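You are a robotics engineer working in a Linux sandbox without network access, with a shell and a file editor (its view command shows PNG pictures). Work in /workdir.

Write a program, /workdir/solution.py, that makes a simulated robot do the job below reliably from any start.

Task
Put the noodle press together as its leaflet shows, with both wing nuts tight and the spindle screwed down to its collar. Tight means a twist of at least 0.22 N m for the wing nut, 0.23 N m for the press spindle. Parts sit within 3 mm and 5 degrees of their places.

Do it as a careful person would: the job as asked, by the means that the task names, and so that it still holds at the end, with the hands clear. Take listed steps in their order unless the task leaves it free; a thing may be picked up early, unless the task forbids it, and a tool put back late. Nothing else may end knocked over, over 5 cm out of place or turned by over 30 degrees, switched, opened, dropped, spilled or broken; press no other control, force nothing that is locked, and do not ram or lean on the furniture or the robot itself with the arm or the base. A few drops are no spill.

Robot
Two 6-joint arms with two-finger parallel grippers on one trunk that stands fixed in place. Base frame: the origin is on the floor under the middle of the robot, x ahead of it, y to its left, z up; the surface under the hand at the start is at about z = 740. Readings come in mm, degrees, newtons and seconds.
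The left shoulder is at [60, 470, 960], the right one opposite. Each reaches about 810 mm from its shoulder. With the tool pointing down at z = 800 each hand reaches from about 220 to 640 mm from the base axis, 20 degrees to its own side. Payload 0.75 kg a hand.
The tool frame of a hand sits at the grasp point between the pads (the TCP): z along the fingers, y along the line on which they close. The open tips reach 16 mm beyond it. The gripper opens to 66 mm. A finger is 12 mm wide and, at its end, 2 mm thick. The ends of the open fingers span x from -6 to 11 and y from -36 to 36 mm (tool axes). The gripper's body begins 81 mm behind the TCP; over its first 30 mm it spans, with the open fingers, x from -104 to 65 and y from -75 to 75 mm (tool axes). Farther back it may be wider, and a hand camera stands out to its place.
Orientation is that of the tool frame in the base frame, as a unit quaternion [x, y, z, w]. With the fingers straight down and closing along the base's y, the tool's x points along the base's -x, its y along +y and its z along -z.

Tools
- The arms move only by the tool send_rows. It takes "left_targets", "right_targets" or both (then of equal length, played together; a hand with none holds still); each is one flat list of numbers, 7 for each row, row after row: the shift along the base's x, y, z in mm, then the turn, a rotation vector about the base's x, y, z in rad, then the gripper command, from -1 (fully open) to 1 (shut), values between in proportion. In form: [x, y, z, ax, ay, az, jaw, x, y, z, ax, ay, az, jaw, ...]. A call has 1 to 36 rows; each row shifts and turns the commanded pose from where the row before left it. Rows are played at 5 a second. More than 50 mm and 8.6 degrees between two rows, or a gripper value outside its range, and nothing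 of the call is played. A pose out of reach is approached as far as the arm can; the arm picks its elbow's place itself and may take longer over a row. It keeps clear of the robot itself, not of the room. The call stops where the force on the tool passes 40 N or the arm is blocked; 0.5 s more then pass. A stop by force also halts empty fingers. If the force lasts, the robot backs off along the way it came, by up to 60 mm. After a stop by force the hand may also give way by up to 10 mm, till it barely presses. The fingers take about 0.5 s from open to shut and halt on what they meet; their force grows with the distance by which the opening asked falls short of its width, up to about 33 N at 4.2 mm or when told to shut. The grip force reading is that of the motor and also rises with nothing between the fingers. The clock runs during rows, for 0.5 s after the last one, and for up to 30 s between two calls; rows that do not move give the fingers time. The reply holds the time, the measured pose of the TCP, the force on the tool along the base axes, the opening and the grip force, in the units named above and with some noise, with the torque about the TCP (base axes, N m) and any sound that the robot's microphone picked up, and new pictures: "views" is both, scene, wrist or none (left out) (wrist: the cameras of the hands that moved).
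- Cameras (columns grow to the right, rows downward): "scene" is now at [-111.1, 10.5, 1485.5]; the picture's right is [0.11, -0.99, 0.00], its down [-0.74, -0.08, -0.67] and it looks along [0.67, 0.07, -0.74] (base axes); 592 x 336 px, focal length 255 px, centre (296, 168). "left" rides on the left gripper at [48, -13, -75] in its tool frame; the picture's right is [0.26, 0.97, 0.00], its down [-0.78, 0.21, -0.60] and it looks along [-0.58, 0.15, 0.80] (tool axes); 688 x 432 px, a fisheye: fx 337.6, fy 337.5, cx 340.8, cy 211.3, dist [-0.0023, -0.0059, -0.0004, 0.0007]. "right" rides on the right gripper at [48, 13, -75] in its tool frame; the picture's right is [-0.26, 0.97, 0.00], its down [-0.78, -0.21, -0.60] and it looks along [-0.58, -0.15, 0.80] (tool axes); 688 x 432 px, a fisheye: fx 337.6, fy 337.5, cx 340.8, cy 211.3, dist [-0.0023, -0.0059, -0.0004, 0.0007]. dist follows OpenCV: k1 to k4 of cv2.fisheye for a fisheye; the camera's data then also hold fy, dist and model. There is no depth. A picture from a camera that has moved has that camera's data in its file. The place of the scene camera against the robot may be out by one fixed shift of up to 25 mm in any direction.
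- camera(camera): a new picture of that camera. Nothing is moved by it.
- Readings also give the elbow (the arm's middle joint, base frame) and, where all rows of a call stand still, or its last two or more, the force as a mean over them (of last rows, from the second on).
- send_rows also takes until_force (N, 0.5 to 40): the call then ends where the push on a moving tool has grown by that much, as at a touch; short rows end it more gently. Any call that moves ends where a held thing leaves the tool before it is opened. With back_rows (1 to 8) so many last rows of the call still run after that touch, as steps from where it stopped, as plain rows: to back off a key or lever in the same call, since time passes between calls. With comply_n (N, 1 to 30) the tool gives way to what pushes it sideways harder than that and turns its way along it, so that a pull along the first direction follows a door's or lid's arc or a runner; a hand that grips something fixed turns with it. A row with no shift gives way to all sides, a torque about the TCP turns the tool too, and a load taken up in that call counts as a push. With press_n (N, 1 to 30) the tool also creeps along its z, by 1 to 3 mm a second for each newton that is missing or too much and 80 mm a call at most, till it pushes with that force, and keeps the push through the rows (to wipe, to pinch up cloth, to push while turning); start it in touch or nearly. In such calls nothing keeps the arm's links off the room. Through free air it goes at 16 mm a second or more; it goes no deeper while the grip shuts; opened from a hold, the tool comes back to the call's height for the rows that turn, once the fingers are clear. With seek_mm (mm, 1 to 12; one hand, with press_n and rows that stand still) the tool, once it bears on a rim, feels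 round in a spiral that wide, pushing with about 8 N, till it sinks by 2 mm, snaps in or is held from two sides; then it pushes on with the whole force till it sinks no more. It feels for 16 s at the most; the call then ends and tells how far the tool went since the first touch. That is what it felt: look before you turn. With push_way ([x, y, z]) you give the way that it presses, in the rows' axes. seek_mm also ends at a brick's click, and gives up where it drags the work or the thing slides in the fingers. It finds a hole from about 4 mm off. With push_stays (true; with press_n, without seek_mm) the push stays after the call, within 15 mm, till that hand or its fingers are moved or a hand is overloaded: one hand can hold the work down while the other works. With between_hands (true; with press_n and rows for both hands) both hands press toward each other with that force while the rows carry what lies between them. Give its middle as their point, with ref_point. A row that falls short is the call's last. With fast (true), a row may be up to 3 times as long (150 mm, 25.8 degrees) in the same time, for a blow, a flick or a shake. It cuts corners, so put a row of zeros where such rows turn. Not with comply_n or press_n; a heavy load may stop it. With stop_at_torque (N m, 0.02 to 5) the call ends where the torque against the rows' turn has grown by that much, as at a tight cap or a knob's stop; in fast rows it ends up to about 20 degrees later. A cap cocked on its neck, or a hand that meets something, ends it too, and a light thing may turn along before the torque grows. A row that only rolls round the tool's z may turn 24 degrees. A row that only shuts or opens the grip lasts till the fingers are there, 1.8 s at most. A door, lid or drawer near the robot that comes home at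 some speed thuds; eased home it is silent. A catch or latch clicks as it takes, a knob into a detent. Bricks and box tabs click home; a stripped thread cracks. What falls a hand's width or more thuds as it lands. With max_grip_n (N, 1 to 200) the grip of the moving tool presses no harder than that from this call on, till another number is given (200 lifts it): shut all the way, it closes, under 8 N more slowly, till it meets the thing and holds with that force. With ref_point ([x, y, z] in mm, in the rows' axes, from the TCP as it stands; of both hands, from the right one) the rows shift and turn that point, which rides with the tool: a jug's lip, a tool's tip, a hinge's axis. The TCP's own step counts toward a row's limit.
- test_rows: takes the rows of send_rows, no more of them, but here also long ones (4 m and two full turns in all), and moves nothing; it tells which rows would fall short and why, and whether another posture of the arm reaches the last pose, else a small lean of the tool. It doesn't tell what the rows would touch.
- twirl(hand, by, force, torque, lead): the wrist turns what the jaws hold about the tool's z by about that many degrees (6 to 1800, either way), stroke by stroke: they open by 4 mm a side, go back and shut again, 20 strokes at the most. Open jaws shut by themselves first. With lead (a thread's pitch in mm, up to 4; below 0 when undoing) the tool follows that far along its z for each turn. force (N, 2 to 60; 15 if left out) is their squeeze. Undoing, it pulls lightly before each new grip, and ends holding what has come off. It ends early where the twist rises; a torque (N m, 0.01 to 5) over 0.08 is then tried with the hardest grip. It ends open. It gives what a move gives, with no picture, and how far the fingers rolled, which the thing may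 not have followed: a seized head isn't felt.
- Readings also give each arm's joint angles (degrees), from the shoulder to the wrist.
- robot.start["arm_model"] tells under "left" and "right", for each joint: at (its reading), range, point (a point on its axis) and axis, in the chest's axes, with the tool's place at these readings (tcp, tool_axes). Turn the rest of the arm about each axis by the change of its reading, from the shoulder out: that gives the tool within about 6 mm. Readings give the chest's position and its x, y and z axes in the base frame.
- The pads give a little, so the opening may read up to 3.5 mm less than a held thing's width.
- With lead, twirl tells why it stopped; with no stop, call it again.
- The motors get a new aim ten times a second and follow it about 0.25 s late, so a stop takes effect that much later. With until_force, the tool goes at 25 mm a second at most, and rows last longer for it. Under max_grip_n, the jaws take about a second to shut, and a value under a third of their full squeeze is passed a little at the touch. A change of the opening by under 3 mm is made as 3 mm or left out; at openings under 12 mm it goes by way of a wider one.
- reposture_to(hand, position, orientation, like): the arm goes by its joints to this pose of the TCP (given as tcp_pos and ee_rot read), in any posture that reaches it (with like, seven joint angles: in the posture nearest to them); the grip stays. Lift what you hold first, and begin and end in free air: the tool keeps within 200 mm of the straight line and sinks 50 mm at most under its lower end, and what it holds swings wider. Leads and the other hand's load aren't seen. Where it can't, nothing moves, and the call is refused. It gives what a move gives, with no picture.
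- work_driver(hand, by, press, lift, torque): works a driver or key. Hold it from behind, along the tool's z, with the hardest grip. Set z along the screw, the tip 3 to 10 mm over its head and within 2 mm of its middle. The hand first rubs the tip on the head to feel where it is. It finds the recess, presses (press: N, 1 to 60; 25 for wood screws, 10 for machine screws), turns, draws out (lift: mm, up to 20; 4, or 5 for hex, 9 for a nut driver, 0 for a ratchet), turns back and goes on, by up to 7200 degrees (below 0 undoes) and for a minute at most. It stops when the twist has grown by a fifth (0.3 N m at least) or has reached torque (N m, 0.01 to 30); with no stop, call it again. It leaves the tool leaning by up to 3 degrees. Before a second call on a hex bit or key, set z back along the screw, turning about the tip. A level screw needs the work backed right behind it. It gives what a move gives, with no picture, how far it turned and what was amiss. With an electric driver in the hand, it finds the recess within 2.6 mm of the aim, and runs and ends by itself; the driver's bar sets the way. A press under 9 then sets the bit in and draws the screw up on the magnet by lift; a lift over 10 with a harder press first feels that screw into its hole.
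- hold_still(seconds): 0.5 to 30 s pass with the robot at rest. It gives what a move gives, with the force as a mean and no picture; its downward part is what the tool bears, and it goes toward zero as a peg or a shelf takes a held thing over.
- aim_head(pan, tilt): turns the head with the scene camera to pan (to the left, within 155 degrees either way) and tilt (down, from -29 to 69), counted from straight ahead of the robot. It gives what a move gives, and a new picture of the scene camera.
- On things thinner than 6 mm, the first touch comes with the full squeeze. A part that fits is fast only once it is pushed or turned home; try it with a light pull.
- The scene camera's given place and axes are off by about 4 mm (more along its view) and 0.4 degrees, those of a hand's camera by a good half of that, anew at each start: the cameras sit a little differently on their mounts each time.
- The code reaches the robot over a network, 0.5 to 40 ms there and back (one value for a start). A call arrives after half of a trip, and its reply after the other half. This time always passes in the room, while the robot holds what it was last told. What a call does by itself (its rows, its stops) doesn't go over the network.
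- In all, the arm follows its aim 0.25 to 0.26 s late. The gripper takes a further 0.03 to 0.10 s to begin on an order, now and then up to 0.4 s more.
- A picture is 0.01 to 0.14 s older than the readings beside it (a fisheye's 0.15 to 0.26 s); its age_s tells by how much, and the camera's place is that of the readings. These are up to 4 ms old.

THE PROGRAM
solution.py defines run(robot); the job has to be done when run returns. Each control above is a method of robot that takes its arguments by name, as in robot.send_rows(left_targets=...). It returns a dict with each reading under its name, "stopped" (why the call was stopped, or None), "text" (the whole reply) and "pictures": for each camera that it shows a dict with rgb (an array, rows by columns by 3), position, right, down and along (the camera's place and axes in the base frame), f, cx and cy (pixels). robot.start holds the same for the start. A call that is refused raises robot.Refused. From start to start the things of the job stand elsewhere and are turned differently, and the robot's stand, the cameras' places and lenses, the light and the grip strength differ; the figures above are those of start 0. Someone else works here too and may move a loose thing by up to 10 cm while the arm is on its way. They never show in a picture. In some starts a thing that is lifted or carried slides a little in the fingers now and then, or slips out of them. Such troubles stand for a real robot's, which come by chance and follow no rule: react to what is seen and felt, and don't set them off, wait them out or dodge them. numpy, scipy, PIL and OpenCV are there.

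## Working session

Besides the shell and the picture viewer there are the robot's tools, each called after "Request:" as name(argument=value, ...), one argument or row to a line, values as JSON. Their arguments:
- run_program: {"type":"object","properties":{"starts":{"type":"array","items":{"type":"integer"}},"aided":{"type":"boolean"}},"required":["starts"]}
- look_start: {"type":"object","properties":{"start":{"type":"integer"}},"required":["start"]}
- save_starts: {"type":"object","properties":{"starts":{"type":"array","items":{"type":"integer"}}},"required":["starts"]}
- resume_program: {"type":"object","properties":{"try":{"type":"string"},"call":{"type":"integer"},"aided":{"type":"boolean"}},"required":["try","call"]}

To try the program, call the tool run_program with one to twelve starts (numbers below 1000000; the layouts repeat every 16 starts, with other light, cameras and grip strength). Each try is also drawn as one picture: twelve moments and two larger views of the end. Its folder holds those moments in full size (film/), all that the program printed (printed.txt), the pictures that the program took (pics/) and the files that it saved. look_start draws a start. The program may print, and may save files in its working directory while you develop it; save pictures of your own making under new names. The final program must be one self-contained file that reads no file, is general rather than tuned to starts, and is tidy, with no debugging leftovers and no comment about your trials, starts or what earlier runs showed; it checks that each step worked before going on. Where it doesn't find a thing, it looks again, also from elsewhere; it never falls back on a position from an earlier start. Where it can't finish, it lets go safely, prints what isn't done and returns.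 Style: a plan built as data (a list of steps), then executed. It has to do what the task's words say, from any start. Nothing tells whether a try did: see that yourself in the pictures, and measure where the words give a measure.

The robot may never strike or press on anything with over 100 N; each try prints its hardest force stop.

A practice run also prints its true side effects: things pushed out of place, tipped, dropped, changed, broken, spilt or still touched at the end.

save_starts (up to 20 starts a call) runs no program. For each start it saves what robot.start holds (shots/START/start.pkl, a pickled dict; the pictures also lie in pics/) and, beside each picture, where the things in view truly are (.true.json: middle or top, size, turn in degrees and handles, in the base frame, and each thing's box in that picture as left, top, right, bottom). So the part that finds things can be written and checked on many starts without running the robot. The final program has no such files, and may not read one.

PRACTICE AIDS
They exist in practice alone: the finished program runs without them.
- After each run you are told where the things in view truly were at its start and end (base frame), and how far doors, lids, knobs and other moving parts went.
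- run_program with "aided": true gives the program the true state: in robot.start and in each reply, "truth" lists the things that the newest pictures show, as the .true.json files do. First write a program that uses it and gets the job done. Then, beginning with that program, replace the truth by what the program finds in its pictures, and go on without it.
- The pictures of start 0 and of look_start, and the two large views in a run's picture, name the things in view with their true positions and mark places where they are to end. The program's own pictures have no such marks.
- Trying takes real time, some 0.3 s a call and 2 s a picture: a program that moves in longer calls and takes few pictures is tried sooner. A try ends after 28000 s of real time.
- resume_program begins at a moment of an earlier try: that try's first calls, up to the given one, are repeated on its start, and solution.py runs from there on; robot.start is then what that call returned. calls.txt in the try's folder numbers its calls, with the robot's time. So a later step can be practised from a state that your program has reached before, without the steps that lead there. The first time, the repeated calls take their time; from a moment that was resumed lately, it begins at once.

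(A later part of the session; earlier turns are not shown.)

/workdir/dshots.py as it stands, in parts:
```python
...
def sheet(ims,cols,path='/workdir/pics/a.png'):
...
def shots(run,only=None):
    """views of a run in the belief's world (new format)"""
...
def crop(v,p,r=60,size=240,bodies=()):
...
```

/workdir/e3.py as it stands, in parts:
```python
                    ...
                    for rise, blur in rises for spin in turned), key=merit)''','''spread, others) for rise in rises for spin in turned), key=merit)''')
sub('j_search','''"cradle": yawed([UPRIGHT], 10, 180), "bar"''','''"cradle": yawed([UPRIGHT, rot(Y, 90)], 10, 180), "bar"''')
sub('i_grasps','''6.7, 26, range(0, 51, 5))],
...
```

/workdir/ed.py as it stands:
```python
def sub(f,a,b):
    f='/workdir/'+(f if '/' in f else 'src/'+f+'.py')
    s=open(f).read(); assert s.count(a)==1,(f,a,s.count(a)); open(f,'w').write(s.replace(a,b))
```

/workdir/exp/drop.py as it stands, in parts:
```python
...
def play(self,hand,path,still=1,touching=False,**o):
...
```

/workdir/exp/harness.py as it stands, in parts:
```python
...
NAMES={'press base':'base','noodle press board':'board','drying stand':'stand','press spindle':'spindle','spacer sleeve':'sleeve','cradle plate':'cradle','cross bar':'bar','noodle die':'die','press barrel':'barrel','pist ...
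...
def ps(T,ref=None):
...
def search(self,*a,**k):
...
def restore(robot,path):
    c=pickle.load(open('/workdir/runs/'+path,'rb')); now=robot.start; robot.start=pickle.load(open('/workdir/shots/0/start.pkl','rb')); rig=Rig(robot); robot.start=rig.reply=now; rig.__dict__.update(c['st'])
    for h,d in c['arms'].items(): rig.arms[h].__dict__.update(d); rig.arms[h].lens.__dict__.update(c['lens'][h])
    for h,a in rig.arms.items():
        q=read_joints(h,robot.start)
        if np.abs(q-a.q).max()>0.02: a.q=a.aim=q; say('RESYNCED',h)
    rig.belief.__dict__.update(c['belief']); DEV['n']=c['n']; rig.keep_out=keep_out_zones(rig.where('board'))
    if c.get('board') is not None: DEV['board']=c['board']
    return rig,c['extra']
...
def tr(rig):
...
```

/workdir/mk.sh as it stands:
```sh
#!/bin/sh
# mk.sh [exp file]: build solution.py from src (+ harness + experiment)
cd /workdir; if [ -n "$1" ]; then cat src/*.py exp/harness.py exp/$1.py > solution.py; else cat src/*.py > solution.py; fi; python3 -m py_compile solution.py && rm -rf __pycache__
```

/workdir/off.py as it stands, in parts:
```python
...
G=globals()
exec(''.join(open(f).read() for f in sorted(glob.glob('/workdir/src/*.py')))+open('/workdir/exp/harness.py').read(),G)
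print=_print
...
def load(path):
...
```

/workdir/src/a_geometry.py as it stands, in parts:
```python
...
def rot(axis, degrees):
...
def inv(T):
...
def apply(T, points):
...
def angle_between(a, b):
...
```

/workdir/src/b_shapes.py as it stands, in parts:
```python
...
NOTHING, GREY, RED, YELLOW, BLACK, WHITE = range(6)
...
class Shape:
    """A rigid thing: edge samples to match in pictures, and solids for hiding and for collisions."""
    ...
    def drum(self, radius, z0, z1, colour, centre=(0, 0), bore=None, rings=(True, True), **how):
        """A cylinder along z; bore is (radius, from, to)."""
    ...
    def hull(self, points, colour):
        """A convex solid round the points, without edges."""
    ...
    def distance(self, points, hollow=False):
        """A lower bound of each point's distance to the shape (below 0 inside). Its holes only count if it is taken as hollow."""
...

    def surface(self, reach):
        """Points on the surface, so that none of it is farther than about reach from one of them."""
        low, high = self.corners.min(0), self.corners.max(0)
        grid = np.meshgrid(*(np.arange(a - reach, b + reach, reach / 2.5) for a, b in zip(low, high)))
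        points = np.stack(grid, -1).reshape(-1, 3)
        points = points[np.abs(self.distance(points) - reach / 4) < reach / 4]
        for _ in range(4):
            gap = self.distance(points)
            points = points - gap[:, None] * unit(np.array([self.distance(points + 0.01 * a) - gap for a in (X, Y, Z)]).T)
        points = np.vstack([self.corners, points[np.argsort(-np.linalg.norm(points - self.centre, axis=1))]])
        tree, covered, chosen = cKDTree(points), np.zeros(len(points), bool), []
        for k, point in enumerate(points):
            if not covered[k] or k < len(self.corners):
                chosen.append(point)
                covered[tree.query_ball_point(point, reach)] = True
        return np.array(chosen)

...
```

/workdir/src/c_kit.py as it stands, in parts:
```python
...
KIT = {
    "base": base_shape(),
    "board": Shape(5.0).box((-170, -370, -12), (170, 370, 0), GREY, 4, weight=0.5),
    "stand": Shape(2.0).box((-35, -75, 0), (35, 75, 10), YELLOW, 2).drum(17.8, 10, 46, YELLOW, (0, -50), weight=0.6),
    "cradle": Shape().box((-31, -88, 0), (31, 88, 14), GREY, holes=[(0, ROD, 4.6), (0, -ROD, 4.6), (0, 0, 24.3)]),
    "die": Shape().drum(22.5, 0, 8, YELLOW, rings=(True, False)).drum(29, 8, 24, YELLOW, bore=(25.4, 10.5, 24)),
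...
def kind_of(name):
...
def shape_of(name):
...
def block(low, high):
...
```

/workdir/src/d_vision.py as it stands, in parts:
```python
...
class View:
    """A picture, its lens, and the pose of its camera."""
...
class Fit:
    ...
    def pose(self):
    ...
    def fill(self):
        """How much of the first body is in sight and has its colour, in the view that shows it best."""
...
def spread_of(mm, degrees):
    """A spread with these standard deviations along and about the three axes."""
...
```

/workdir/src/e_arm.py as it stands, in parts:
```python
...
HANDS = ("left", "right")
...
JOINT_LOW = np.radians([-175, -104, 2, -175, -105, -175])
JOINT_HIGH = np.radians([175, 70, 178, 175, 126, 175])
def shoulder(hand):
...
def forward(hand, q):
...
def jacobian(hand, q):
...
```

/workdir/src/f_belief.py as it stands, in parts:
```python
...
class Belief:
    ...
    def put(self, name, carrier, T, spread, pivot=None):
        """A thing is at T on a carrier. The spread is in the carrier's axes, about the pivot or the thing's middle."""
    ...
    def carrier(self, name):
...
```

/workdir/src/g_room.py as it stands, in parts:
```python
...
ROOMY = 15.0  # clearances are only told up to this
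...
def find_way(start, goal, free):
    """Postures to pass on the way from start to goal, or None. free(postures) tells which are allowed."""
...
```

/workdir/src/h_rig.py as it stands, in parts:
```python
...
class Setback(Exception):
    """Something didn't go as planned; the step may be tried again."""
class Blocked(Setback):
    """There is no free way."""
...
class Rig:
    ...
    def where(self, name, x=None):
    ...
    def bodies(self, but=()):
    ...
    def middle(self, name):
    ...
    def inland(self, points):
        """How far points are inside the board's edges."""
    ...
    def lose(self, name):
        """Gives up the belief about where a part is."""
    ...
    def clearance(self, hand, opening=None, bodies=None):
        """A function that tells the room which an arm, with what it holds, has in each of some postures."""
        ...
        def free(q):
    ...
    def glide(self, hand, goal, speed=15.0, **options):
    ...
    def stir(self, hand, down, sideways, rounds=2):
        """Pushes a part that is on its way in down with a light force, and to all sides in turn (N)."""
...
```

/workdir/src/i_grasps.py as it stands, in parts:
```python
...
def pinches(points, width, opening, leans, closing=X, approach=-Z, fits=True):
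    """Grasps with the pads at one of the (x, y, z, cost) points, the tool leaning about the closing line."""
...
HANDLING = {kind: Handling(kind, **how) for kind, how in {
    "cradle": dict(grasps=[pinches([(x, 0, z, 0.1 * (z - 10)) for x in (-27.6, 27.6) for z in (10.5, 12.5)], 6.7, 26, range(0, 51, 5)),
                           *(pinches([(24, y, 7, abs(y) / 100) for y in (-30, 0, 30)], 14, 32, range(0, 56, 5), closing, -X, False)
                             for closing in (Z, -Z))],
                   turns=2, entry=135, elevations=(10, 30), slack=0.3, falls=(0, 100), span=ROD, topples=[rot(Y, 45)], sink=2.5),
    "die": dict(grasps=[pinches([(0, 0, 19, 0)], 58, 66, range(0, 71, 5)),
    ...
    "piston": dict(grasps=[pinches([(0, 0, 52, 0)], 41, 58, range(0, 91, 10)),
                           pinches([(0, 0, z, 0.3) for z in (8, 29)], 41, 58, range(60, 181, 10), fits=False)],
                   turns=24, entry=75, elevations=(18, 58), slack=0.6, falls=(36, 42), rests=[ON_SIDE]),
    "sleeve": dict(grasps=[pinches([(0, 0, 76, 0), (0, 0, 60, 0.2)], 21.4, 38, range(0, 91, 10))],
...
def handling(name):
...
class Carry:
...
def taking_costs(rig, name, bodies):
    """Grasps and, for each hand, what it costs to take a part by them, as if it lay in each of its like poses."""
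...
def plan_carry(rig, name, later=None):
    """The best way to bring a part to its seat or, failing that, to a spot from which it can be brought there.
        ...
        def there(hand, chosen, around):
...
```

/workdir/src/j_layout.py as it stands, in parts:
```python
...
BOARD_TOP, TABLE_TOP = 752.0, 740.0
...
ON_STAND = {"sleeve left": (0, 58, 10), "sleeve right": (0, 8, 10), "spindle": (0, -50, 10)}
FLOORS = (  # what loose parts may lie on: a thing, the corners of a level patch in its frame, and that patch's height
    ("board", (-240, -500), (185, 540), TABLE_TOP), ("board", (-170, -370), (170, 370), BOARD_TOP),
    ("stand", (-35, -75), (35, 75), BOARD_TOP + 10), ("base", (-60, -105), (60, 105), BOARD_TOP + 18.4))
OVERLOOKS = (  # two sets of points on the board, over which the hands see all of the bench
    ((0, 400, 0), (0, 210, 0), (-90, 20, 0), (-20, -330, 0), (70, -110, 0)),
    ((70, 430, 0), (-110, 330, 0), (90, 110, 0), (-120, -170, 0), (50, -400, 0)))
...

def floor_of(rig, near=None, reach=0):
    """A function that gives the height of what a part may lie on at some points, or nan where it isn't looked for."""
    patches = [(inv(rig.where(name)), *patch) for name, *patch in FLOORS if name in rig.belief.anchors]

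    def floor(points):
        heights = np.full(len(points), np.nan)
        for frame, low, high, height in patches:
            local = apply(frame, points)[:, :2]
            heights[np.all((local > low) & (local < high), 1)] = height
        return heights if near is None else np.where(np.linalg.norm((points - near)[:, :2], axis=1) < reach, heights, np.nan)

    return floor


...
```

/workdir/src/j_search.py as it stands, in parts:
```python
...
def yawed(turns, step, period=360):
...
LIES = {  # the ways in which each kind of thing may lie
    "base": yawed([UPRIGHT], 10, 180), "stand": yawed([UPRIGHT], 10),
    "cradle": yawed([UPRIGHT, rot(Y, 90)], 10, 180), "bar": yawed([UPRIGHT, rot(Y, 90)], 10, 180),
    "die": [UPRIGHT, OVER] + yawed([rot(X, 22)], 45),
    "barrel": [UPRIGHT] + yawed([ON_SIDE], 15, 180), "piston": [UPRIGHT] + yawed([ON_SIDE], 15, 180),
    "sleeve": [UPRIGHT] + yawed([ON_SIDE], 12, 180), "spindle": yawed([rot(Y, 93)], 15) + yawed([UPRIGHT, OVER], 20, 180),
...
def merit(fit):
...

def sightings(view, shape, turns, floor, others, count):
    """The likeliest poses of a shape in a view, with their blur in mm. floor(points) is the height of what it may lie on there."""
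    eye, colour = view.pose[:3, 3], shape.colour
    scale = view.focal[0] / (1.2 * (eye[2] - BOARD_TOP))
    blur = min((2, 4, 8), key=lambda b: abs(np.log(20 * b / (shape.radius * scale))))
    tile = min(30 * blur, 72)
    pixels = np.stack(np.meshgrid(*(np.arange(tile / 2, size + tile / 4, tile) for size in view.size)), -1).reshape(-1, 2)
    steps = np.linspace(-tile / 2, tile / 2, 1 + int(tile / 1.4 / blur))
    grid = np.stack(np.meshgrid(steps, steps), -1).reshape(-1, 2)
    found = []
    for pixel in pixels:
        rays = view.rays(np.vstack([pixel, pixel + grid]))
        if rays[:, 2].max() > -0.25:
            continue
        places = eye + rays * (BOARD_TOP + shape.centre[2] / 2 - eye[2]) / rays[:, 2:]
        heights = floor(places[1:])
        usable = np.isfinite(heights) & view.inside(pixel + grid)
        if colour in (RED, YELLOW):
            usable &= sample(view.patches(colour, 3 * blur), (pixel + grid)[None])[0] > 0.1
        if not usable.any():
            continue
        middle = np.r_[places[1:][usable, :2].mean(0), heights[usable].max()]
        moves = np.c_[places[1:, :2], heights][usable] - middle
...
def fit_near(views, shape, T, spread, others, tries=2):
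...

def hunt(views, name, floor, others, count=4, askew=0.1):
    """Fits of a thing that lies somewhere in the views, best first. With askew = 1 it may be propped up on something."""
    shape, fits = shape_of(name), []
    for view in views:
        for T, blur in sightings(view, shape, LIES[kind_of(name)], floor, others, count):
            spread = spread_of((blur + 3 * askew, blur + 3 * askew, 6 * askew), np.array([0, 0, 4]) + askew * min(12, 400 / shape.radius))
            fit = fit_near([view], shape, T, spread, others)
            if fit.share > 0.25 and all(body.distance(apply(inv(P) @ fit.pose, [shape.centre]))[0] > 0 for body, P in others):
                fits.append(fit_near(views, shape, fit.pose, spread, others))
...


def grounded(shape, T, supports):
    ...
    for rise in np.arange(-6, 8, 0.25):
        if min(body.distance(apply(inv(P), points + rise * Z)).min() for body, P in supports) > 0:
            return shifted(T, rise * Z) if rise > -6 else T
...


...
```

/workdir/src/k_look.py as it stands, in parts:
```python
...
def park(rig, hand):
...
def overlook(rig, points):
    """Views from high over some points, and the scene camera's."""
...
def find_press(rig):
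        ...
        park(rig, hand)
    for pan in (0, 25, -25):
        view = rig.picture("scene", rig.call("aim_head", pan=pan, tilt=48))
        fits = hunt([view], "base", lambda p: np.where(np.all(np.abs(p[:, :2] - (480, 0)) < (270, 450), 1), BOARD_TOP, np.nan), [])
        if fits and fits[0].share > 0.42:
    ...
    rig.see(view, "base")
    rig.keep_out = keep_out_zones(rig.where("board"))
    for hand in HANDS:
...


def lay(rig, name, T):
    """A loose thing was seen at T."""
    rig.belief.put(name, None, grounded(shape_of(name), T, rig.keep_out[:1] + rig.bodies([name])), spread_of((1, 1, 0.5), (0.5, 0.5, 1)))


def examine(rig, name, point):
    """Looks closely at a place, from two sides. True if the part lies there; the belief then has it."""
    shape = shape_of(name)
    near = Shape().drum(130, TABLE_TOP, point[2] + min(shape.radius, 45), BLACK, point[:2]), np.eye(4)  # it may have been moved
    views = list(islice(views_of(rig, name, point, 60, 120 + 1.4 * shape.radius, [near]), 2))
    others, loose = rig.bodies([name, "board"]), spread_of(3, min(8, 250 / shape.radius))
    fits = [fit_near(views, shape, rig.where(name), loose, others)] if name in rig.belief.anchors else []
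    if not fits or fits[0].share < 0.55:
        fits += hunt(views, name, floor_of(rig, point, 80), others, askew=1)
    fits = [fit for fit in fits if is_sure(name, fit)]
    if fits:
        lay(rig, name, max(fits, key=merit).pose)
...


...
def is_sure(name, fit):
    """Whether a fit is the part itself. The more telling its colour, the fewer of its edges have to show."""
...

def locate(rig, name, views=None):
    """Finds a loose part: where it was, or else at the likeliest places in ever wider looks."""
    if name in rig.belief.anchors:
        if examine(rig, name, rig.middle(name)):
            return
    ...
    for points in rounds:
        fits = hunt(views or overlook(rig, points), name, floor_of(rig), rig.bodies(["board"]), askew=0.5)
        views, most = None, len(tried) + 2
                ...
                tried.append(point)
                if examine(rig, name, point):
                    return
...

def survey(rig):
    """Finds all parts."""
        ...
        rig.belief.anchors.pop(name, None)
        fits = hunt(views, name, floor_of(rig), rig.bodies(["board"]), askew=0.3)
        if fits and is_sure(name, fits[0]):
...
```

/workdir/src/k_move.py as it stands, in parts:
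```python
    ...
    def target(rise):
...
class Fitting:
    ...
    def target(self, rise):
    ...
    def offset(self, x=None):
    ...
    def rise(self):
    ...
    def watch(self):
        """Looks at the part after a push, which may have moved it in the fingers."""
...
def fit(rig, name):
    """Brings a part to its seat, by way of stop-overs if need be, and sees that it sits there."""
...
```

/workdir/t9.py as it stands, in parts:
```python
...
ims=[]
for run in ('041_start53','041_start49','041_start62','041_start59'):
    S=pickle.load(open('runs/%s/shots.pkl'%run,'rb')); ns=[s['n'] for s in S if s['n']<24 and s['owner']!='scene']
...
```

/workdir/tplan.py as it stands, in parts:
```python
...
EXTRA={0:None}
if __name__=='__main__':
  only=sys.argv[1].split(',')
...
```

```bash
cd /workdir && sed -n 28,38p src/b_shapes.py && head -22 src/a_geometry.py && cat > e1.py <<'E'
from ed import sub
# 1 lower / stir
sub('k_move','LEDGE = 194.0  # where the rods widen, under their threads','LEDGE = 192.0  # where the rods widen, under their threads')
sub('k_move','''                if self.how.span or catches % 3 == 0:
                    self.watch()
                    rig.glide(hand, self.target(self.rise()), 3.0, touching=True)
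                rig.stir(hand, 3, min(1 + catches, 4))
''','''                if self.how.span or catches % 3 == 0:
                    self.watch()
                    if not self.how.span or angle_between(self.offset()[:3, 2], Z) > 2.5:
                        rig.glide(hand, self.target(self.rise()), 3.0, touching=True)
                rig.stir(hand, 3, min(1 + catches, 4), self.how.span / 700)
''')
sub('h_rig','''    def stir(self, hand, down, sideways, rounds=2):
        """Pushes a part that is on its way in down with a light force, and to all sides in turn (N)."""
        arm = self.arms[hand]
        give = jacobian(hand, arm.q)[:3] / 1000 / arm.STIFFNESS
        angles = np.arange(12 * rounds) * np.pi / 6
        forces = [(sideways * np.cos(a), sideways * np.sin(a), -down) for a in angles] + [(0, 0, -down)]
        self.play(hand, arm.q + np.array(forces) @ give, touching=True)
''','''    def stir(self, hand, down, sideways, torque):
        """Pushes a part that is on its way in lightly down and to all sides in turn (N), and twists it to and fro (N m)."""
        arm = self.arms[hand]
        give = jacobian(hand, arm.q)[[0, 1, 2, 5]] / [[1000], [1000], [1000], [1]] / arm.STIFFNESS
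        loads = [(sideways * np.cos(a), sideways * np.sin(a), -down, torque * np.sin(1.5 * a)) for a in np.arange(24) * np.pi / 6]
        self.play(hand, arm.q + np.array(loads + [(0, 0, -down, 0)]) @ give, touching=True)
''')
# 2 strain near the ends
sub('g_room','''def strain(q):
    """How awkward postures are: 0 at ease, infinite where they mustn't be used."""
    degrees = np.degrees(q)
    block_inward = np.maximum(np.cos(q[..., 5]) * -1, 0)
    room = np.stack([(degrees[..., 2] - 29) / 20, (degrees[..., 4] - 14) / 20, (120 - 22 * block_inward - degrees[..., 4]) / 12,
                     (np.degrees(np.minimum(q - JOINT_LOW, JOINT_HIGH - q)) / [20, 6, 20, 20, 20, 20]).min(-1) - 0.15], -1)
    return''','''def leeway(q):
    """How far postures are from a stretched elbow, a straight or folded wrist, and the joints' limits: 0 is too near, 1 is ample."""
    degrees = np.degrees(q)
    block_inward = np.maximum(np.cos(q[..., 5]) * -1, 0)
    return np.stack([(degrees[..., 2] - 29) / 20, (degrees[..., 4] - 14) / 20, (120 - 22 * block_inward - degrees[..., 4]) / 12,
                     (np.degrees(np.minimum(q - JOINT_LOW, JOINT_HIGH - q)) / [20, 6, 20, 20, 20, 20]).min(-1) - 0.15], -1)


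def strain(q):
    """How awkward postures are: 0 at ease, infinite where they mustn't be used."""
    room = leeway(q)
    return''')
sub('h_rig','''        room_at_ends, places = room(ends) - 0.5, forward(hand, ends)[:, :3, 3]
''','''        room_at_ends, leeway_at_ends, places = room(ends) - 0.5, leeway(ends).min(1) - 0.12, forward(hand, ends)[:, :3, 3]
''')
sub('h_rig','''            return (room(q) > needed) & (np.isfinite(strain(q)) | (away.min(1) < 60))

        def safe(q):
            points = forward(hand, q)[:, :3, 3]
            low = points[:, 2] < max(*places[:, 2], 1040) + 60
            return free(q) & low & (self.inland(points) > min(*self.inland(places) - 15, 70))

        way = arm.held and find_way(arm.aim, goal, safe) or find_way(arm.aim, goal, free)
        if way is None:
            raise Blocked("no free way for the %s arm" % hand)
''','''            return (room(q) > needed) & (leeway(q).min(1) > np.minimum((leeway_at_ends + away / 500).min(1), 0))

        def safe(ceiling, q):
            points = forward(hand, q)[:, :3, 3]
            return free(q) & (points[:, 2] < ceiling) & (self.inland(points) > min(*self.inland(places) - 15, 70))

        ceilings = (places[:, 2].max() + 20, max(*places[:, 2], 1040) + 60) if arm.held else ()
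        for allowed in [partial(safe, ceiling) for ceiling in ceilings] + [free]:
            way = find_way(arm.aim, goal, allowed)
            if way:
                break
        else:
            raise Blocked("no free way for the %s arm" % hand)
''')
sub('m_plan','''    for hand in HANDS:
        park(rig, hand)
''','''    with suppress(Blocked):  # then the other arm has to leave first
        park(rig, HANDS[1])
    for hand in HANDS:
        park(rig, hand)
''')
# 7 memory
sub('g_room','''        least = np.full(len(poses), ROOMY)
''','''        if len(poses) > 2000:
            return np.concatenate([self.clearance(half, bodies) for half in np.array_split(poses, 2)])
        least = np.full(len(poses), ROOMY)
''')
sub('a_geometry','from itertools import islice','from functools import cached_property, partial\nfrom itertools import islice')
E
python3 e1.py; grep -n "find_way" *.py exp/*.py | head
```

```text
class Shape:
    """A rigid thing: edge samples to match in pictures, and solids for hiding and for collisions."""

    def __init__(self, spacing=1.0):
        self.spacing = spacing
        self.samples = np.zeros((0, 15))  # point, tangent, length, radius, two face normals, weight
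        self.solids = []
        self.corners = np.zeros((0, 3))

from contextlib import suppress
from itertools import islice

import cv2
import numpy as np
from scipy.spatial import ConvexHull, cKDTree
from scipy.spatial.transform import Rotation

# ------------------------------------------------------------------ geometry
# Lengths are in mm. A pose is a 4 x 4 matrix.
X, Y, Z = np.eye(3)


def unit(v):
    v = np.asarray(v, float)
    return v / np.maximum(np.linalg.norm(v, axis=-1, keepdims=True), 1e-12)


def rot(axis, degrees):
    return Rotation.from_rotvec(unit(axis) * np.radians(degrees)).as_matrix()


e1.py:57:        way = arm.held and find_way(arm.aim, goal, safe) or find_way(arm.aim, goal, free)
e1.py:68:            way = find_way(arm.aim, goal, allowed)
solution.py:916:def find_way(start, goal, free):
solution.py:1168:        way = arm.held and find_way(arm.aim, goal, safe) or find_way(arm.aim, goal, free)
```

```bash
cd /workdir && cat > e2.py <<'E'
from ed import sub
import re
s=open('src/j_layout.py').read()
a=s.index('FLOORS = ('); b=s.index('OVERLOOKS = (')
s=s[:a]+'''BENCH = (  # what loose parts lie on: a thing, the corners of a level patch in its frame, and that patch's height over the board
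    ("board", (-198, -560), (220, 540), -12), ("board", (-170, -370), (170, 370), 0),
    ("stand", (-35, -75), (35, 75), 10), ("base", (-60, -105), (60, 105), 18.4))
STOREYS = (("cradle", (-31, -88), (31, 88), 89), ("bar", (-16, -88), (16, 88), 195))  # where on the press a slipped part may land
'''+s[b:]
a=s.index('def floor_of'); 
s=s[:a]+'''def floors_of(rig, name, near=None):
    """Where a part is looked for: levels, each with a function that gives the exact height at some points, or nan beyond its bounds."""

    def heights(patches, points):
        found = np.full(len(points), np.nan)
        for frame, low, high, height in patches:
            local = apply(frame, points)[:, :2]
            found[np.all((local > low) & (local < high), 1)] = BOARD_TOP + height
        return found if near is None else np.where(np.linalg.norm((points - near)[:, :2], axis=1) < 80, found, np.nan)

    levels = {0: [patch for patch in BENCH if patch[0] in rig.belief.anchors]}
    if name in rig.last_seen:
        levels.update({patch[-1]: [patch] for patch in STOREYS if is_fitted(rig, patch[0])})
    return [(BOARD_TOP + level, partial(heights, [(inv(rig.where(thing)), *rest) for thing, *rest in patches]))
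            for level, patches in levels.items()]


def is_fitted(rig, name):
    return name in rig.belief.anchors and rig.belief.carrier(name) == "base"


def keep_out_zones(rig):
    """The table, the robot's own deck and arm mounts, the leaflet behind all of the kit, and what lies left of the board."""
    board = rig.where("board")
    far = max(185, *(apply(inv(board) @ T, shape.corners)[:, 0].max() for shape, T in rig.bodies()))
    leaflet = Shape().hull(np.array([(far + x, y, z) for y in (-300, 340) for x, z in ((0, -12), (215, -12), (65, 260), (215, 260))]), WHITE)
    heap = Shape().drum(95, -12, 135, RED, (167, 530))
    zones = [(block((-300, -1200, 640), (1200, 1200, TABLE_TOP)), np.eye(4)), (block((-300, -620, 640), (180, 620, 840)), np.eye(4)),
             (leaflet, board), (heap, board)]
    return zones + [(block((-75, -75, -130), (75, 75, 50)), pose(shoulder(hand))) for hand in HANDS]
'''
open('src/j_layout.py','w').write(s)
for f in ('src/k_look.py','exp/harness.py','off.py'):
    t=open(f).read(); t=t.replace('keep_out_zones(rig.where("board"))','keep_out_zones(rig)').replace("keep_out_zones(rig.where('board'))",'keep_out_zones(rig)'); open(f,'w').write(t)
sub('b_shapes','''    def surface(self, reach):''','''    @cached_property
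    def inner(self):
        """Points strewn all through its material."""
        points = np.random.default_rng(0).uniform(self.corners.min(0), self.corners.max(0), (12000, 3))
        return points[self.distance(points, hollow=True) < 0]

    def surface(self, reach):''')
sub('j_search','def sightings(view, shape, turns, floor, others, count):','def sightings(view, shape, turns, level, floor, others, count):')
sub('j_search','''floor(points) is the height of what it may lie on there."""''','''It lies on a floor at about this level."""''')
sub('j_search','(1.2 * (eye[2] - BOARD_TOP))','(1.2 * max(eye[2] - level, 100))')
sub('j_search','(BOARD_TOP + shape.centre[2] / 2 - eye[2])','(level + shape.centre[2] / 2 - eye[2])')
sub('j_search','''def hunt(views, name, floor, others, count=4, askew=0.1):''','''def gaps_to(bodies, points):
    return np.min([body.distance(apply(inv(T), points), hollow=True) for body, T in bodies] or [np.inf], 0)


def hunt(views, name, floors, others, count=4, askew=0.1):''')
sub('j_search','''    for view in views:
        for T, blur in sightings(view, shape, LIES[kind_of(name)], floor, others, count):''','''    for view, floor in product(views, floors):
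        for T, blur in sightings(view, shape, LIES[kind_of(name)], *floor, others, count):''')
sub('j_search','all(body.distance(apply(inv(P) @ fit.pose, [shape.centre]))[0] > 0 for body, P in others)','np.mean(gaps_to(others, apply(fit.pose, shape.inner[:200])) < 1) < 0.5')
sub('j_search','min(body.distance(apply(inv(P), points + rise * Z)).min() for body, P in supports) > 0','gaps_to(supports, points + rise * Z).min() > 0')
sub('a_geometry','import islice','import islice, product')
sub('k_look','''        fits = hunt([view], "base", lambda p: np.where(np.all(np.abs(p[:, :2] - (480, 0)) < (270, 450), 1), BOARD_TOP, np.nan), [])''','''        fits = hunt([view], "base", [ahead], [])''')
sub('k_look','''    for pan in (0, 25, -25):''','''    ahead = BOARD_TOP, lambda p: np.where(np.all(np.abs(p[:, :2] - (480, 0)) < (270, 450), 1), BOARD_TOP, np.nan)
    for pan in (0, 25, -25):''')
sub('k_look','''spread_of((1, 1, 0.5), (0.5, 0.5, 1)))
''','''spread_of((1, 1, 0.5), (0.5, 0.5, 1)))
    rig.keep_out = keep_out_zones(rig)


def can_rest(rig, name, T):
    """Whether a thing at T would lie on the bench or on what stands there: neither sunk in nor afloat."""
    shape, bench = shape_of(name), floors_of(rig, name)[0][1]
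    gap = gaps_to(rig.keep_out[:1] + rig.bodies([name]), apply(T, shape.inner)).min()
    return abs(gap) < 8 and np.isfinite(bench(apply(T, [shape.centre]))[0])
''')
sub('k_look','''def examine(rig, name, point):
    """Looks closely at a place, from two sides. True if the part lies there; the belief then has it."""
    shape = shape_of(name)
''','''def examine(rig, name, T):
    """Looks closely, from two sides, for a part at or near a pose. True if it lies there; the belief then has it."""
    shape = shape_of(name)
    point = apply(T, shape.centre)
''')
sub('k_look','''    fits = [fit_near(views, shape, rig.where(name), loose, others)] if name in rig.belief.anchors else []
    if not fits or fits[0].share < 0.55:
        fits += hunt(views, name, floor_of(rig, point, 80), others, askew=1)
    fits = [fit for fit in fits if is_sure(name, fit)]
''','''    fits = [fit_near(views, shape, T, loose, others)]
    if fits[0].share < 0.55 or name not in rig.belief.anchors:
        fits += hunt(views, name, floors_of(rig, name, point), others, askew=1)
    fits = [fit for fit in fits if is_sure(name, fit) and can_rest(rig, name, fit.pose)]
''')
sub('k_look','examine(rig, name, rig.middle(name))','examine(rig, name, rig.where(name))')
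sub('k_look','name, floor_of(rig), rig.bodies(["board"]), askew=0.5)','name, floors_of(rig, name), rig.bodies(["board"]), askew=0.5)')
sub('k_look','name, floor_of(rig), rig.bodies(["board"]), askew=0.3)','name, floors_of(rig, name), rig.bodies(["board"]), askew=0.3)')
sub('k_look','if examine(rig, name, point):','if examine(rig, name, fit.pose):')
E
python3 e2.py; ./mk.sh; sed -n 133,160p runs/041_start50/log.txt | cut -c1-150;  sed -n 604,622p runs/041_start57/log.txt | cut -c1-150; sed -n 287,300p runs/041_start59/log.txt | cut -c1-150
```

```text
CHECKPOINT d04 call 132 clock 432.8
Setback at 'set the die in the cradle, cup up': dropped.
 #135 look left | base 0.59/145 z0.4 | board 0.69/47 z0.5
 #137 look left | base 0.74/194 z1.2 | board 0.61/21 z0.6 NO
 #140 look left | base 0.68/208 z1.1 | board 0.55/34 z0.9
    seen_in_seat die None lost 
 #142 look left | base 0.69/172 z0.9 | board 0.85/67 z0.5
 #146 look right | base 0.73/261 z1.4 | board 0.74/47 z0.7
 #148 look scene | base 0.62/55 z0.2 | board 0.68/57 z0.7
    hunt die -1/0.28[467  58 779] -51/0.04[552  40 752] (3s)
 #150 look left | base 0.63/129 z0.6 | board 0.82/46 z0.9
 #153 look left | base 0.61/108 z0.4 | board 0.56/13 z0.2 NO
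    hunt die -4/0.28[486  22 785] -28/0.18[484  62 789] 
    examine die False (3s)
 #155 look left | base 0.68/175 z0.5 | board 0.75/42 z0.6
 #158 look left | base 0.68/234 z0.9 | board 0.73/53 z1.4
    hunt die -61/0.12[497  38 778] -64/0.12[548  27 760] 
    examine die False 
 #161 look left | base 0.57/111 z0.5 | board 0.74/94 z0.8
 #163 look left | base 0.64/213 z0.6 | board 0.77/77 z0.7
 #166 look left | base 0.61/197 z0.7 | board 0.82/52 z0.4
 #169 look right | base 0.64/156 z1.0 | board 0.82/78 z1.3
 #171 look right | base 0.64/203 z1.5 | board 0.72/52 z0.8
 #173 look scene | base 0.60/54 z0.2 | board 0.70/58 z0.5
    hunt die -15/0.24[236 493 754] -164/0.02[551  43 752] (6s)
 #175 look left | base 0.67/103 z0.5 | board 0.59/43 z0.6
 #177 look left | base 0.00/0 z0.0 NO | board 0.00/0 z0.0 NO
    hunt die  
CHECKPOINT d12 call 801 clock 2540.4
Setback at 'screw the spindle down to its collar': dropped.
 #804 look right | base 0.80/133 z0.2 | board 0.88/59 z1.0
 #806 look right | base 0.68/107 z0.8 | board 0.79/61 z1.1
 #808 look right | base 0.78/87 z0.5 | board 0.80/73 z1.0
 #810 look scene | base 0.65/34 z0.4 | board 0.84/68 z0.2
    hunt spindle -7/0.23[ 557 -334  763] -37/0.13[ 507 -321  762] (8s)
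 #812 look right | base 0.79/100 z0.5 | board 0.84/73 z0.4
 #815 look right | base 0.70/71 z0.6 | board 0.82/80 z1.1
    hunt spindle -18/0.22[ 539 -290  783] -35/0.17[ 551 -377  754] 
    examine spindle False (3s)
 #817 look right | base 0.71/96 z0.6 | board 0.76/32 z0.5
 #819 look right | base 0.60/89 z0.2 | board 0.76/29 z0.6
    hunt spindle -9/0.25[ 548 -335  745] -46/0.17[ 536 -288  785] (4s)
    examine spindle False (5s)
 #822 look left | base 0.76/83 z0.7 | board 0.79/99 z0.7
 #824 look left | base 0.67/114 z1.0 | board 0.69/66 z0.5
 #828 look right | base 0.37/39 z0.3 | board 0.81/51 z0.3
 #831 look right | base 0.79/75 z0.5 | board 0.84/108 z0.8
CHECKPOINT d07 call 335 clock 1105.2
Setback at 'put the first sleeve on its rod': dropped.
 #338 look left | base 0.76/201 z0.3 | board 0.56/41 z1.0
 #340 look left | base 0.64/240 z0.2 | board 0.58/39 z0.7
 #342 look left | base 0.68/195 z1.2 | board 0.59/33 z1.3
    seen_in_seat sleeve left None lost 
 #344 look left | base 0.66/215 z0.3 | board 0.73/67 z0.7
 #346 look left | base 0.70/240 z0.7 | board 0.55/31 z1.1
 #348 look scene | base 0.65/52 z0.1 | board 0.68/55 z0.1
    hunt sleeve left 4/0.37[235 511 751] 1/0.28[233 674 751] (5s)
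 #350 look left | base 0.70/115 z0.4 | board 0.67/48 z0.8
 #353 look left | base 0.71/107 z0.4 | board 0.70/41 z0.5
    hunt sleeve left -18/0.23[299 464 745] -38/0.11[231 546 742] 
    examine sleeve left False 
```

```bash
cd /workdir && cat > t10.py <<'E'
from off import *
import dshots,sys
np.set_printoptions(precision=0,suppress=True)
CASES=[('041_start50','d04','die',[[142,146,148],[137,140],[150,153]]),('041_start57','d12','spindle',[[806,808,810],[812,815],[817,819]]),('041_start59','d07','sleeve left',[[344,346,348],[340,342]]),('041_start53','d03','cradle',[[60,62,64],[58,60],[66,68],[80,82],[93,95]])]
def views_for(run,ns):
    V=dshots.shots(run,ns); out=[]
    for n in ns:
        w=V[n]; v=View.__new__(View); v.__dict__.update(w.__dict__); out.append(v)
    return out
if __name__=='__main__':
  ims=[]
  for run,cp,name,sets in CASES:
    rig=load('%s/cp_%s.pkl'%(run,cp))
    for k,ns in enumerate(sets):
        V=views_for(run,ns); tr=[(t['centre'],t['tilt']) for v in V for t in v.truth if NAMES.get(t['name'])==kind_of(name)]
        c=apply(inv(V[0].world),np.array(max(tr,key=lambda t:t[0][2])[0],float))
        rig.belief.put('base','board',inv(rig.where('board'))@V[0].things['base'],spread_of(.1,.1))
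        t=time.time(); fits=hunt(V,name,floors_of(rig,name,c if k else None),rig.bodies(['board']),askew=1 if k else .5)
        print(run,name,ns,'true',c,tr[0][1],' | '.join('%.0f/%.2f f%.2f d%.0f t%.0f %s%s'%(merit(f),f.share,f.fill(),np.linalg.norm(apply(f.pose,shape_of(name).centre)-c),angle_between(f.pose[:3,2],Z),'S' if is_sure(name,f) else '','R' if can_rest(rig,name,f.pose) else '') for f in fits[:3]))
        if k==1: ims+=[dshots.crop(v,c,110,330,[(dshots.shape_of(name),fits[0].pose)] if fits else []) for v in V]
  dshots.sheet(ims,4)
E
python3 t10.py | grep -v "^    hunt"
```

```text
041_start50 die [142, 146, 148] true [470.  36. 851.] 27 95/0.53 f0.98 d3 t26 SR | 91/0.52 f0.98 d3 t26 SR | 72/0.47 f0.97 d3 t25 SR
041_start50 die [137, 140] true [470.  36. 851.] 27 110/0.49 f0.98 d3 t27 SR | 108/0.49 f0.98 d3 t27 SR | 107/0.49 f0.97 d3 t27 SR
041_start50 die [150, 153] true [470.  36. 851.] 27 217/0.61 f0.75 d2 t27 SR | 214/0.60 f0.71 d2 t27 SR | 180/0.55 f0.74 d2 t27 SR
041_start57 spindle [806, 808, 810] true [ 510. -317.  783.] 91 -3/0.22 f0.49 d266 t179 R | -5/0.18 f0.15 d276 t93 R | -6/0.24 f0.82 d54 t2 R
041_start57 spindle [812, 815] true [ 510. -317.  783.] 91 
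041_start57 spindle [817, 819] true [ 510. -317.  783.] 91 -9/0.25 f0.94 d53 t16 R | -23/0.22 f0.80 d31 t1 R | -46/0.17 f0.76 d8 t104 
041_start59 sleeve left [344, 346, 348] true [471. 141. 886.] 0 67/0.58 f0.94 d2 t0 SR | 67/0.58 f0.94 d2 t0 SR
041_start59 sleeve left [340, 342] true [471. 141. 886.] 0 92/0.62 f0.96 d2 t0 SR | 92/0.62 f0.96 d2 t0 SR | 29/0.41 f0.97 d6 t6 SR
041_start53 cradle [60, 62, 64] true [398. -33. 779.] 0 443/0.71 f0.95 d1 t0 SR | 443/0.71 f0.95 d1 t0 SR | 443/0.71 f0.95 d1 t0 SR
041_start53 cradle [58, 60] true [398. -33. 779.] 0 282/0.72 f0.95 d1 t1 SR | 282/0.72 f0.95 d1 t1 SR | 282/0.72 f0.95 d1 t1 SR
041_start53 cradle [66, 68] true [398. -33. 779.] 0 131/0.56 f0.79 d2 t0 SR | 129/0.56 f0.79 d2 t0 SR | 129/0.55 f0.78 d2 t0 SR
041_start53 cradle [80, 82] true [398. -33. 779.] 0 146/0.54 f0.76 d1 t0 SR | 146/0.54 f0.80 d1 t0 SR | 145/0.54 f0.80 d1 t0 SR
041_start53 cradle [93, 95] true [398. -33. 779.] 0 148/0.57 f0.75 d1 t0 SR | 146/0.57 f0.79 d1 t0 SR | 145/0.56 f0.79 d1 t0 SR
```

View /workdir/pics/a.png

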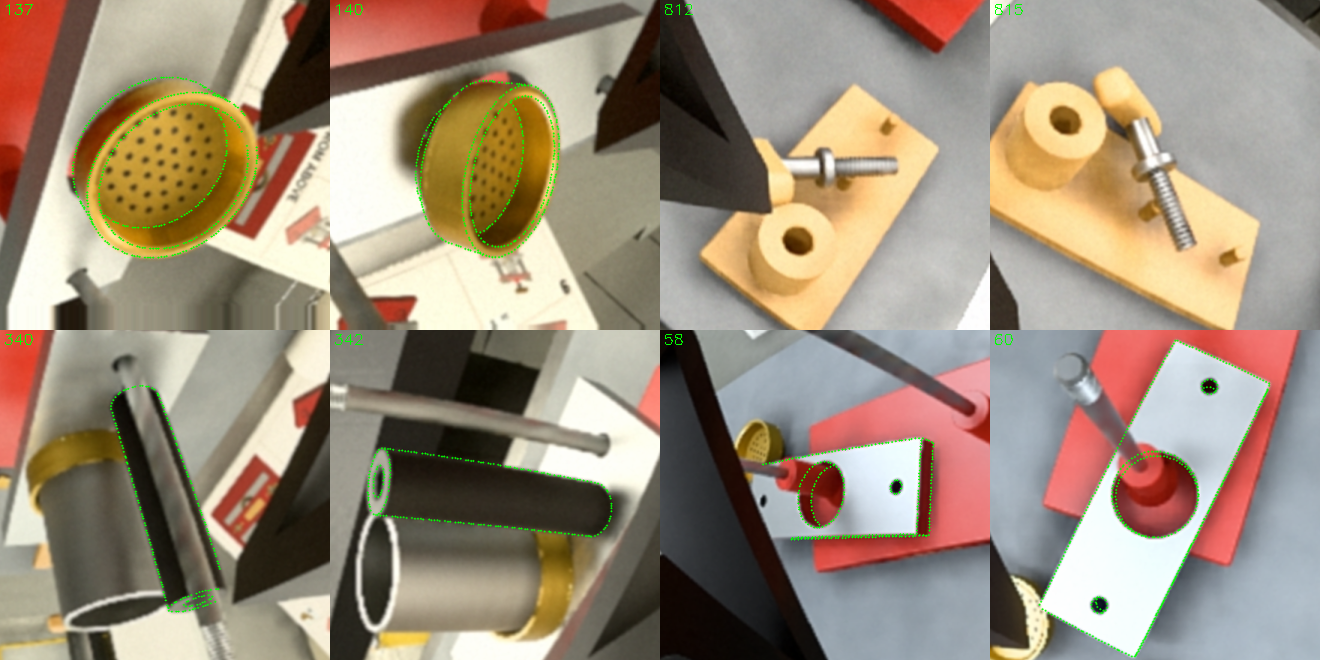

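```bash
cd /workdir && cat > e3.py <<'E'
from ed import sub
sub('j_search','''def merit(fit):''','''def propped_lies(name):
    """The ways in which a part may lean on other things after a fall."""
    rolls = range(0, 180, 36) if handling(name).turns == 2 else [0]
    return yawed([rot(X, tilt) @ rot(Z, roll) for tilt in range(20, 180, 24) for roll in rolls], 24)


def merit(fit):''')
sub('j_search','def hunt(views, name, floors, others, count=4, askew=0.1):','def hunt(views, name, floors, others, askew=0.1, lies=None):')
sub('j_search','LIES[kind_of(name)], *floor, others, count)','lies or LIES[kind_of(name)], *floor, others)')
sub('j_search','level, floor, others, count):','level, floor, others, count=4):')
sub('j_layout','def floors_of(rig, name, near=None):','def floors_of(rig, name, near=None, reach=80):')
sub('j_layout','axis=1) < 80,','axis=1) < reach,')
E
python3 e3.py; cat > t11.py <<'E'
from t10 import *
run,cp,name,sets=CASES[1]; rig=load('%s/cp_%s.pkl'%(run,cp)); print(rig.last_seen[name])
for ns in sets+[[828,831]]:
    V=views_for(run,ns); c=np.array([510,-317,783.])
    t=time.time(); fits=hunt(V,name,floors_of(rig,name,rig.last_seen[name],130),rig.bodies(['board']),1,propped_lies(name))
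    print(ns,'%.0fs'%(time.time()-t),' | '.join('%.0f/%.2f f%.2f d%.0f t%.0f %s%s'%(merit(f),f.share,f.fill(),np.linalg.norm(apply(f.pose,shape_of(name).centre)-c),angle_between(f.pose[:3,2],Z),'S' if is_sure(name,f) else '','R' if can_rest(rig,name,f.pose) else '') for f in fits[:3]))
E
python3 t11.py | grep -v "^    hunt"
```

```text
[ 527. -220. 1008.]
[806, 808, 810] 51s 32/0.42 f0.89 d1 t91 SR | 32/0.42 f0.88 d2 t91 SR | 31/0.41 f0.87 d3 t90 SR
[812, 815] 25s -1/0.28 f0.66 d241 t159 SR | -13/0.21 f0.64 d36 t61  | -15/0.23 f0.71 d54 t28 R
[817, 819] 45s 61/0.45 f0.89 d1 t92 SR | 59/0.44 f0.90 d2 t90 SR | 59/0.44 f0.90 d2 t91 SR
[828, 831] 33s 7/0.44 f0.17 d243 t141 R | 6/0.34 f0.94 d11 t94 S | 1/0.29 f0.53 d223 t20 R
```

```bash
cd /workdir && cat > e4.py <<'E'
from ed import sub
s=open('src/k_look.py').read()
a=s.index('def locate('); b=s.index('def survey(')
s=s[:a]+'''def searches(rig, name, views):
    """Lists of fits for a missing part: round where it was last seen, all over the bench, and last of all propped up on something."""
    near = rig.last_seen.get(name)
    if near is not None:
        close = overlook(rig, [np.r_[near[:2], BOARD_TOP] + side * Y for side in (50, -50)])
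        yield hunt(close, name, floors_of(rig, name), rig.bodies(["board"]), 0.5)
    for taken, points in zip((views, None), OVERLOOKS):
        yield hunt(taken or overlook(rig, apply(rig.where("board"), points)), name, floors_of(rig, name), rig.bodies(["board"]), 0.5)
    if near is not None and kind_of(name) in HANDLING:
        yield hunt(close, name, floors_of(rig, name, near, 150), rig.bodies(["board"]), 1, propped_lies(name))


def locate(rig, name, views=None):
    """Finds a loose part: where it was, or else at the likeliest places of each search."""
    if name in rig.belief.anchors:
        if examine(rig, name, rig.where(name)):
            return
        rig.lose(name)
    tried = []
    for fits in searches(rig, name, views):
        most = len(tried) + 2
        for fit in sorted(fits, key=lambda fit: not is_sure(name, fit)):
            point = apply(fit.pose, shape_of(name).centre)
            if len(tried) < most and all(np.linalg.norm(point - place) > 30 or merit(fit) > worth + 15 for place, worth in tried):
                tried.append((point, merit(fit)))
                if examine(rig, name, fit.pose):
                    return
    raise Setback("the %s is nowhere to be seen" % name)


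'''+s[b:]
open('src/k_look.py','w').write(s)
sub('i_grasps','''range(60, 181, 10), fits=False)],
                   turns=24, entry=75''','''range(60, 181, 10), fits=False),
                           pinches([(9, 0, 28.8, 1.5)], 57.5, 66, [0], Z, -X, False)],
                   turns=24, entry=75''')
E
python3 e4.py; ./mk.sh; cat > t12.py <<'E'
from off import *
import resource
for run,cp,name,n in [('041_start57','d06','piston',394),('041_start59','d06','piston',305),('041_start50','d07','sleeve left',418)]:
    rig=load('%s/cp_%s.pkl'%(run,cp)); S=[s for s in pickle.load(open('runs/%s/shots.pkl'%run,'rb')) if s['n']<=n and name in s['things']][-1]
    lay(rig,name,S['things'][name]); print(run,name,ps(rig.where(name),rig.where('board')),rig.where(name)[:3,2],apply(inv(rig.where('board')),rig.middle(name)),[(t['centre'],t['tilt'],t['yaw']) for t in S['truth'] if NAMES.get(t['name'])==kind_of(name)])
    try: plan_carry(rig,name)
    except Setback as e: print(e)
    for label,b in (('no leaflet',rig.keep_out[:2]+rig.bodies([name])),('board only',rig.keep_out[:1]+[(KIT['board'],rig.where('board'))])):
        print(label,{h:c.min() for h,c in taking_costs(rig,name,b)[1].items()})
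    print(resource.getrusage(0).ru_maxrss/1000)
E
python3 t12.py
```

```text
    lay piston at[ 647 -209  761] t90 dz0.9 
041_start57 piston [ 193.8 -122.8    8.5] [  -2.3 -126.2  126.2] [-0.03 -1.    0.  ] [ 192.78 -151.48    8.52] [([650.0, -210.0, 760.0], 90, -2.0)]
    plan_carry PLAN piston r 4.5 VIA[319 -70 772] pt[ 9  0 29] w58 take 30/178 put 15/0 (3s)
no leaflet {'left': np.float64(inf), 'right': np.float64(1.5661104663952372)}
board only {'left': np.float64(inf), 'right': np.float64(1.5661104663952372)}
179.916
    lay piston at[647 129 760] t90 dz-0.3 
041_start59 piston [186.7  62.5   8.5] [90.   1.2  1.2] [ 0.03 -1.    0.  ] [187.44  33.75   8.47] [([644.0, 124.0, 764.0], 94, -178.0)]
there is no way to take the piston
no leaflet {'left': np.float64(4.261420138697389), 'right': np.float64(inf)}
board only {'left': np.float64(1.9780560198767843), 'right': np.float64(inf)}
219.608
    lay sleeve left at[585  42 763] t90 dz0.0 
041_start50 sleeve left [79.8 20.7 10.8] [77.8 53.9 53.9] [ 0.93 -0.36 -0.  ] [121.97   4.85  10.75] [([578.0, 47.0, 762.0], 90, -110.0), ([528.0, -207.0, 807.0], 0, -91.0)]
there is no way to take the sleeve left
no leaflet {'left': np.float64(inf), 'right': np.float64(inf)}
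board only {'left': np.float64(1.1051544097679027), 'right': np.float64(inf)}
423.38
```

```bash
cd /workdir && ./mk.sh full && rm -rf runs/042_*/pics runs/038_*/pics; df -h . | tail -1
```

```text
/dev/vda        252G  6.6G   75G   9% /
```

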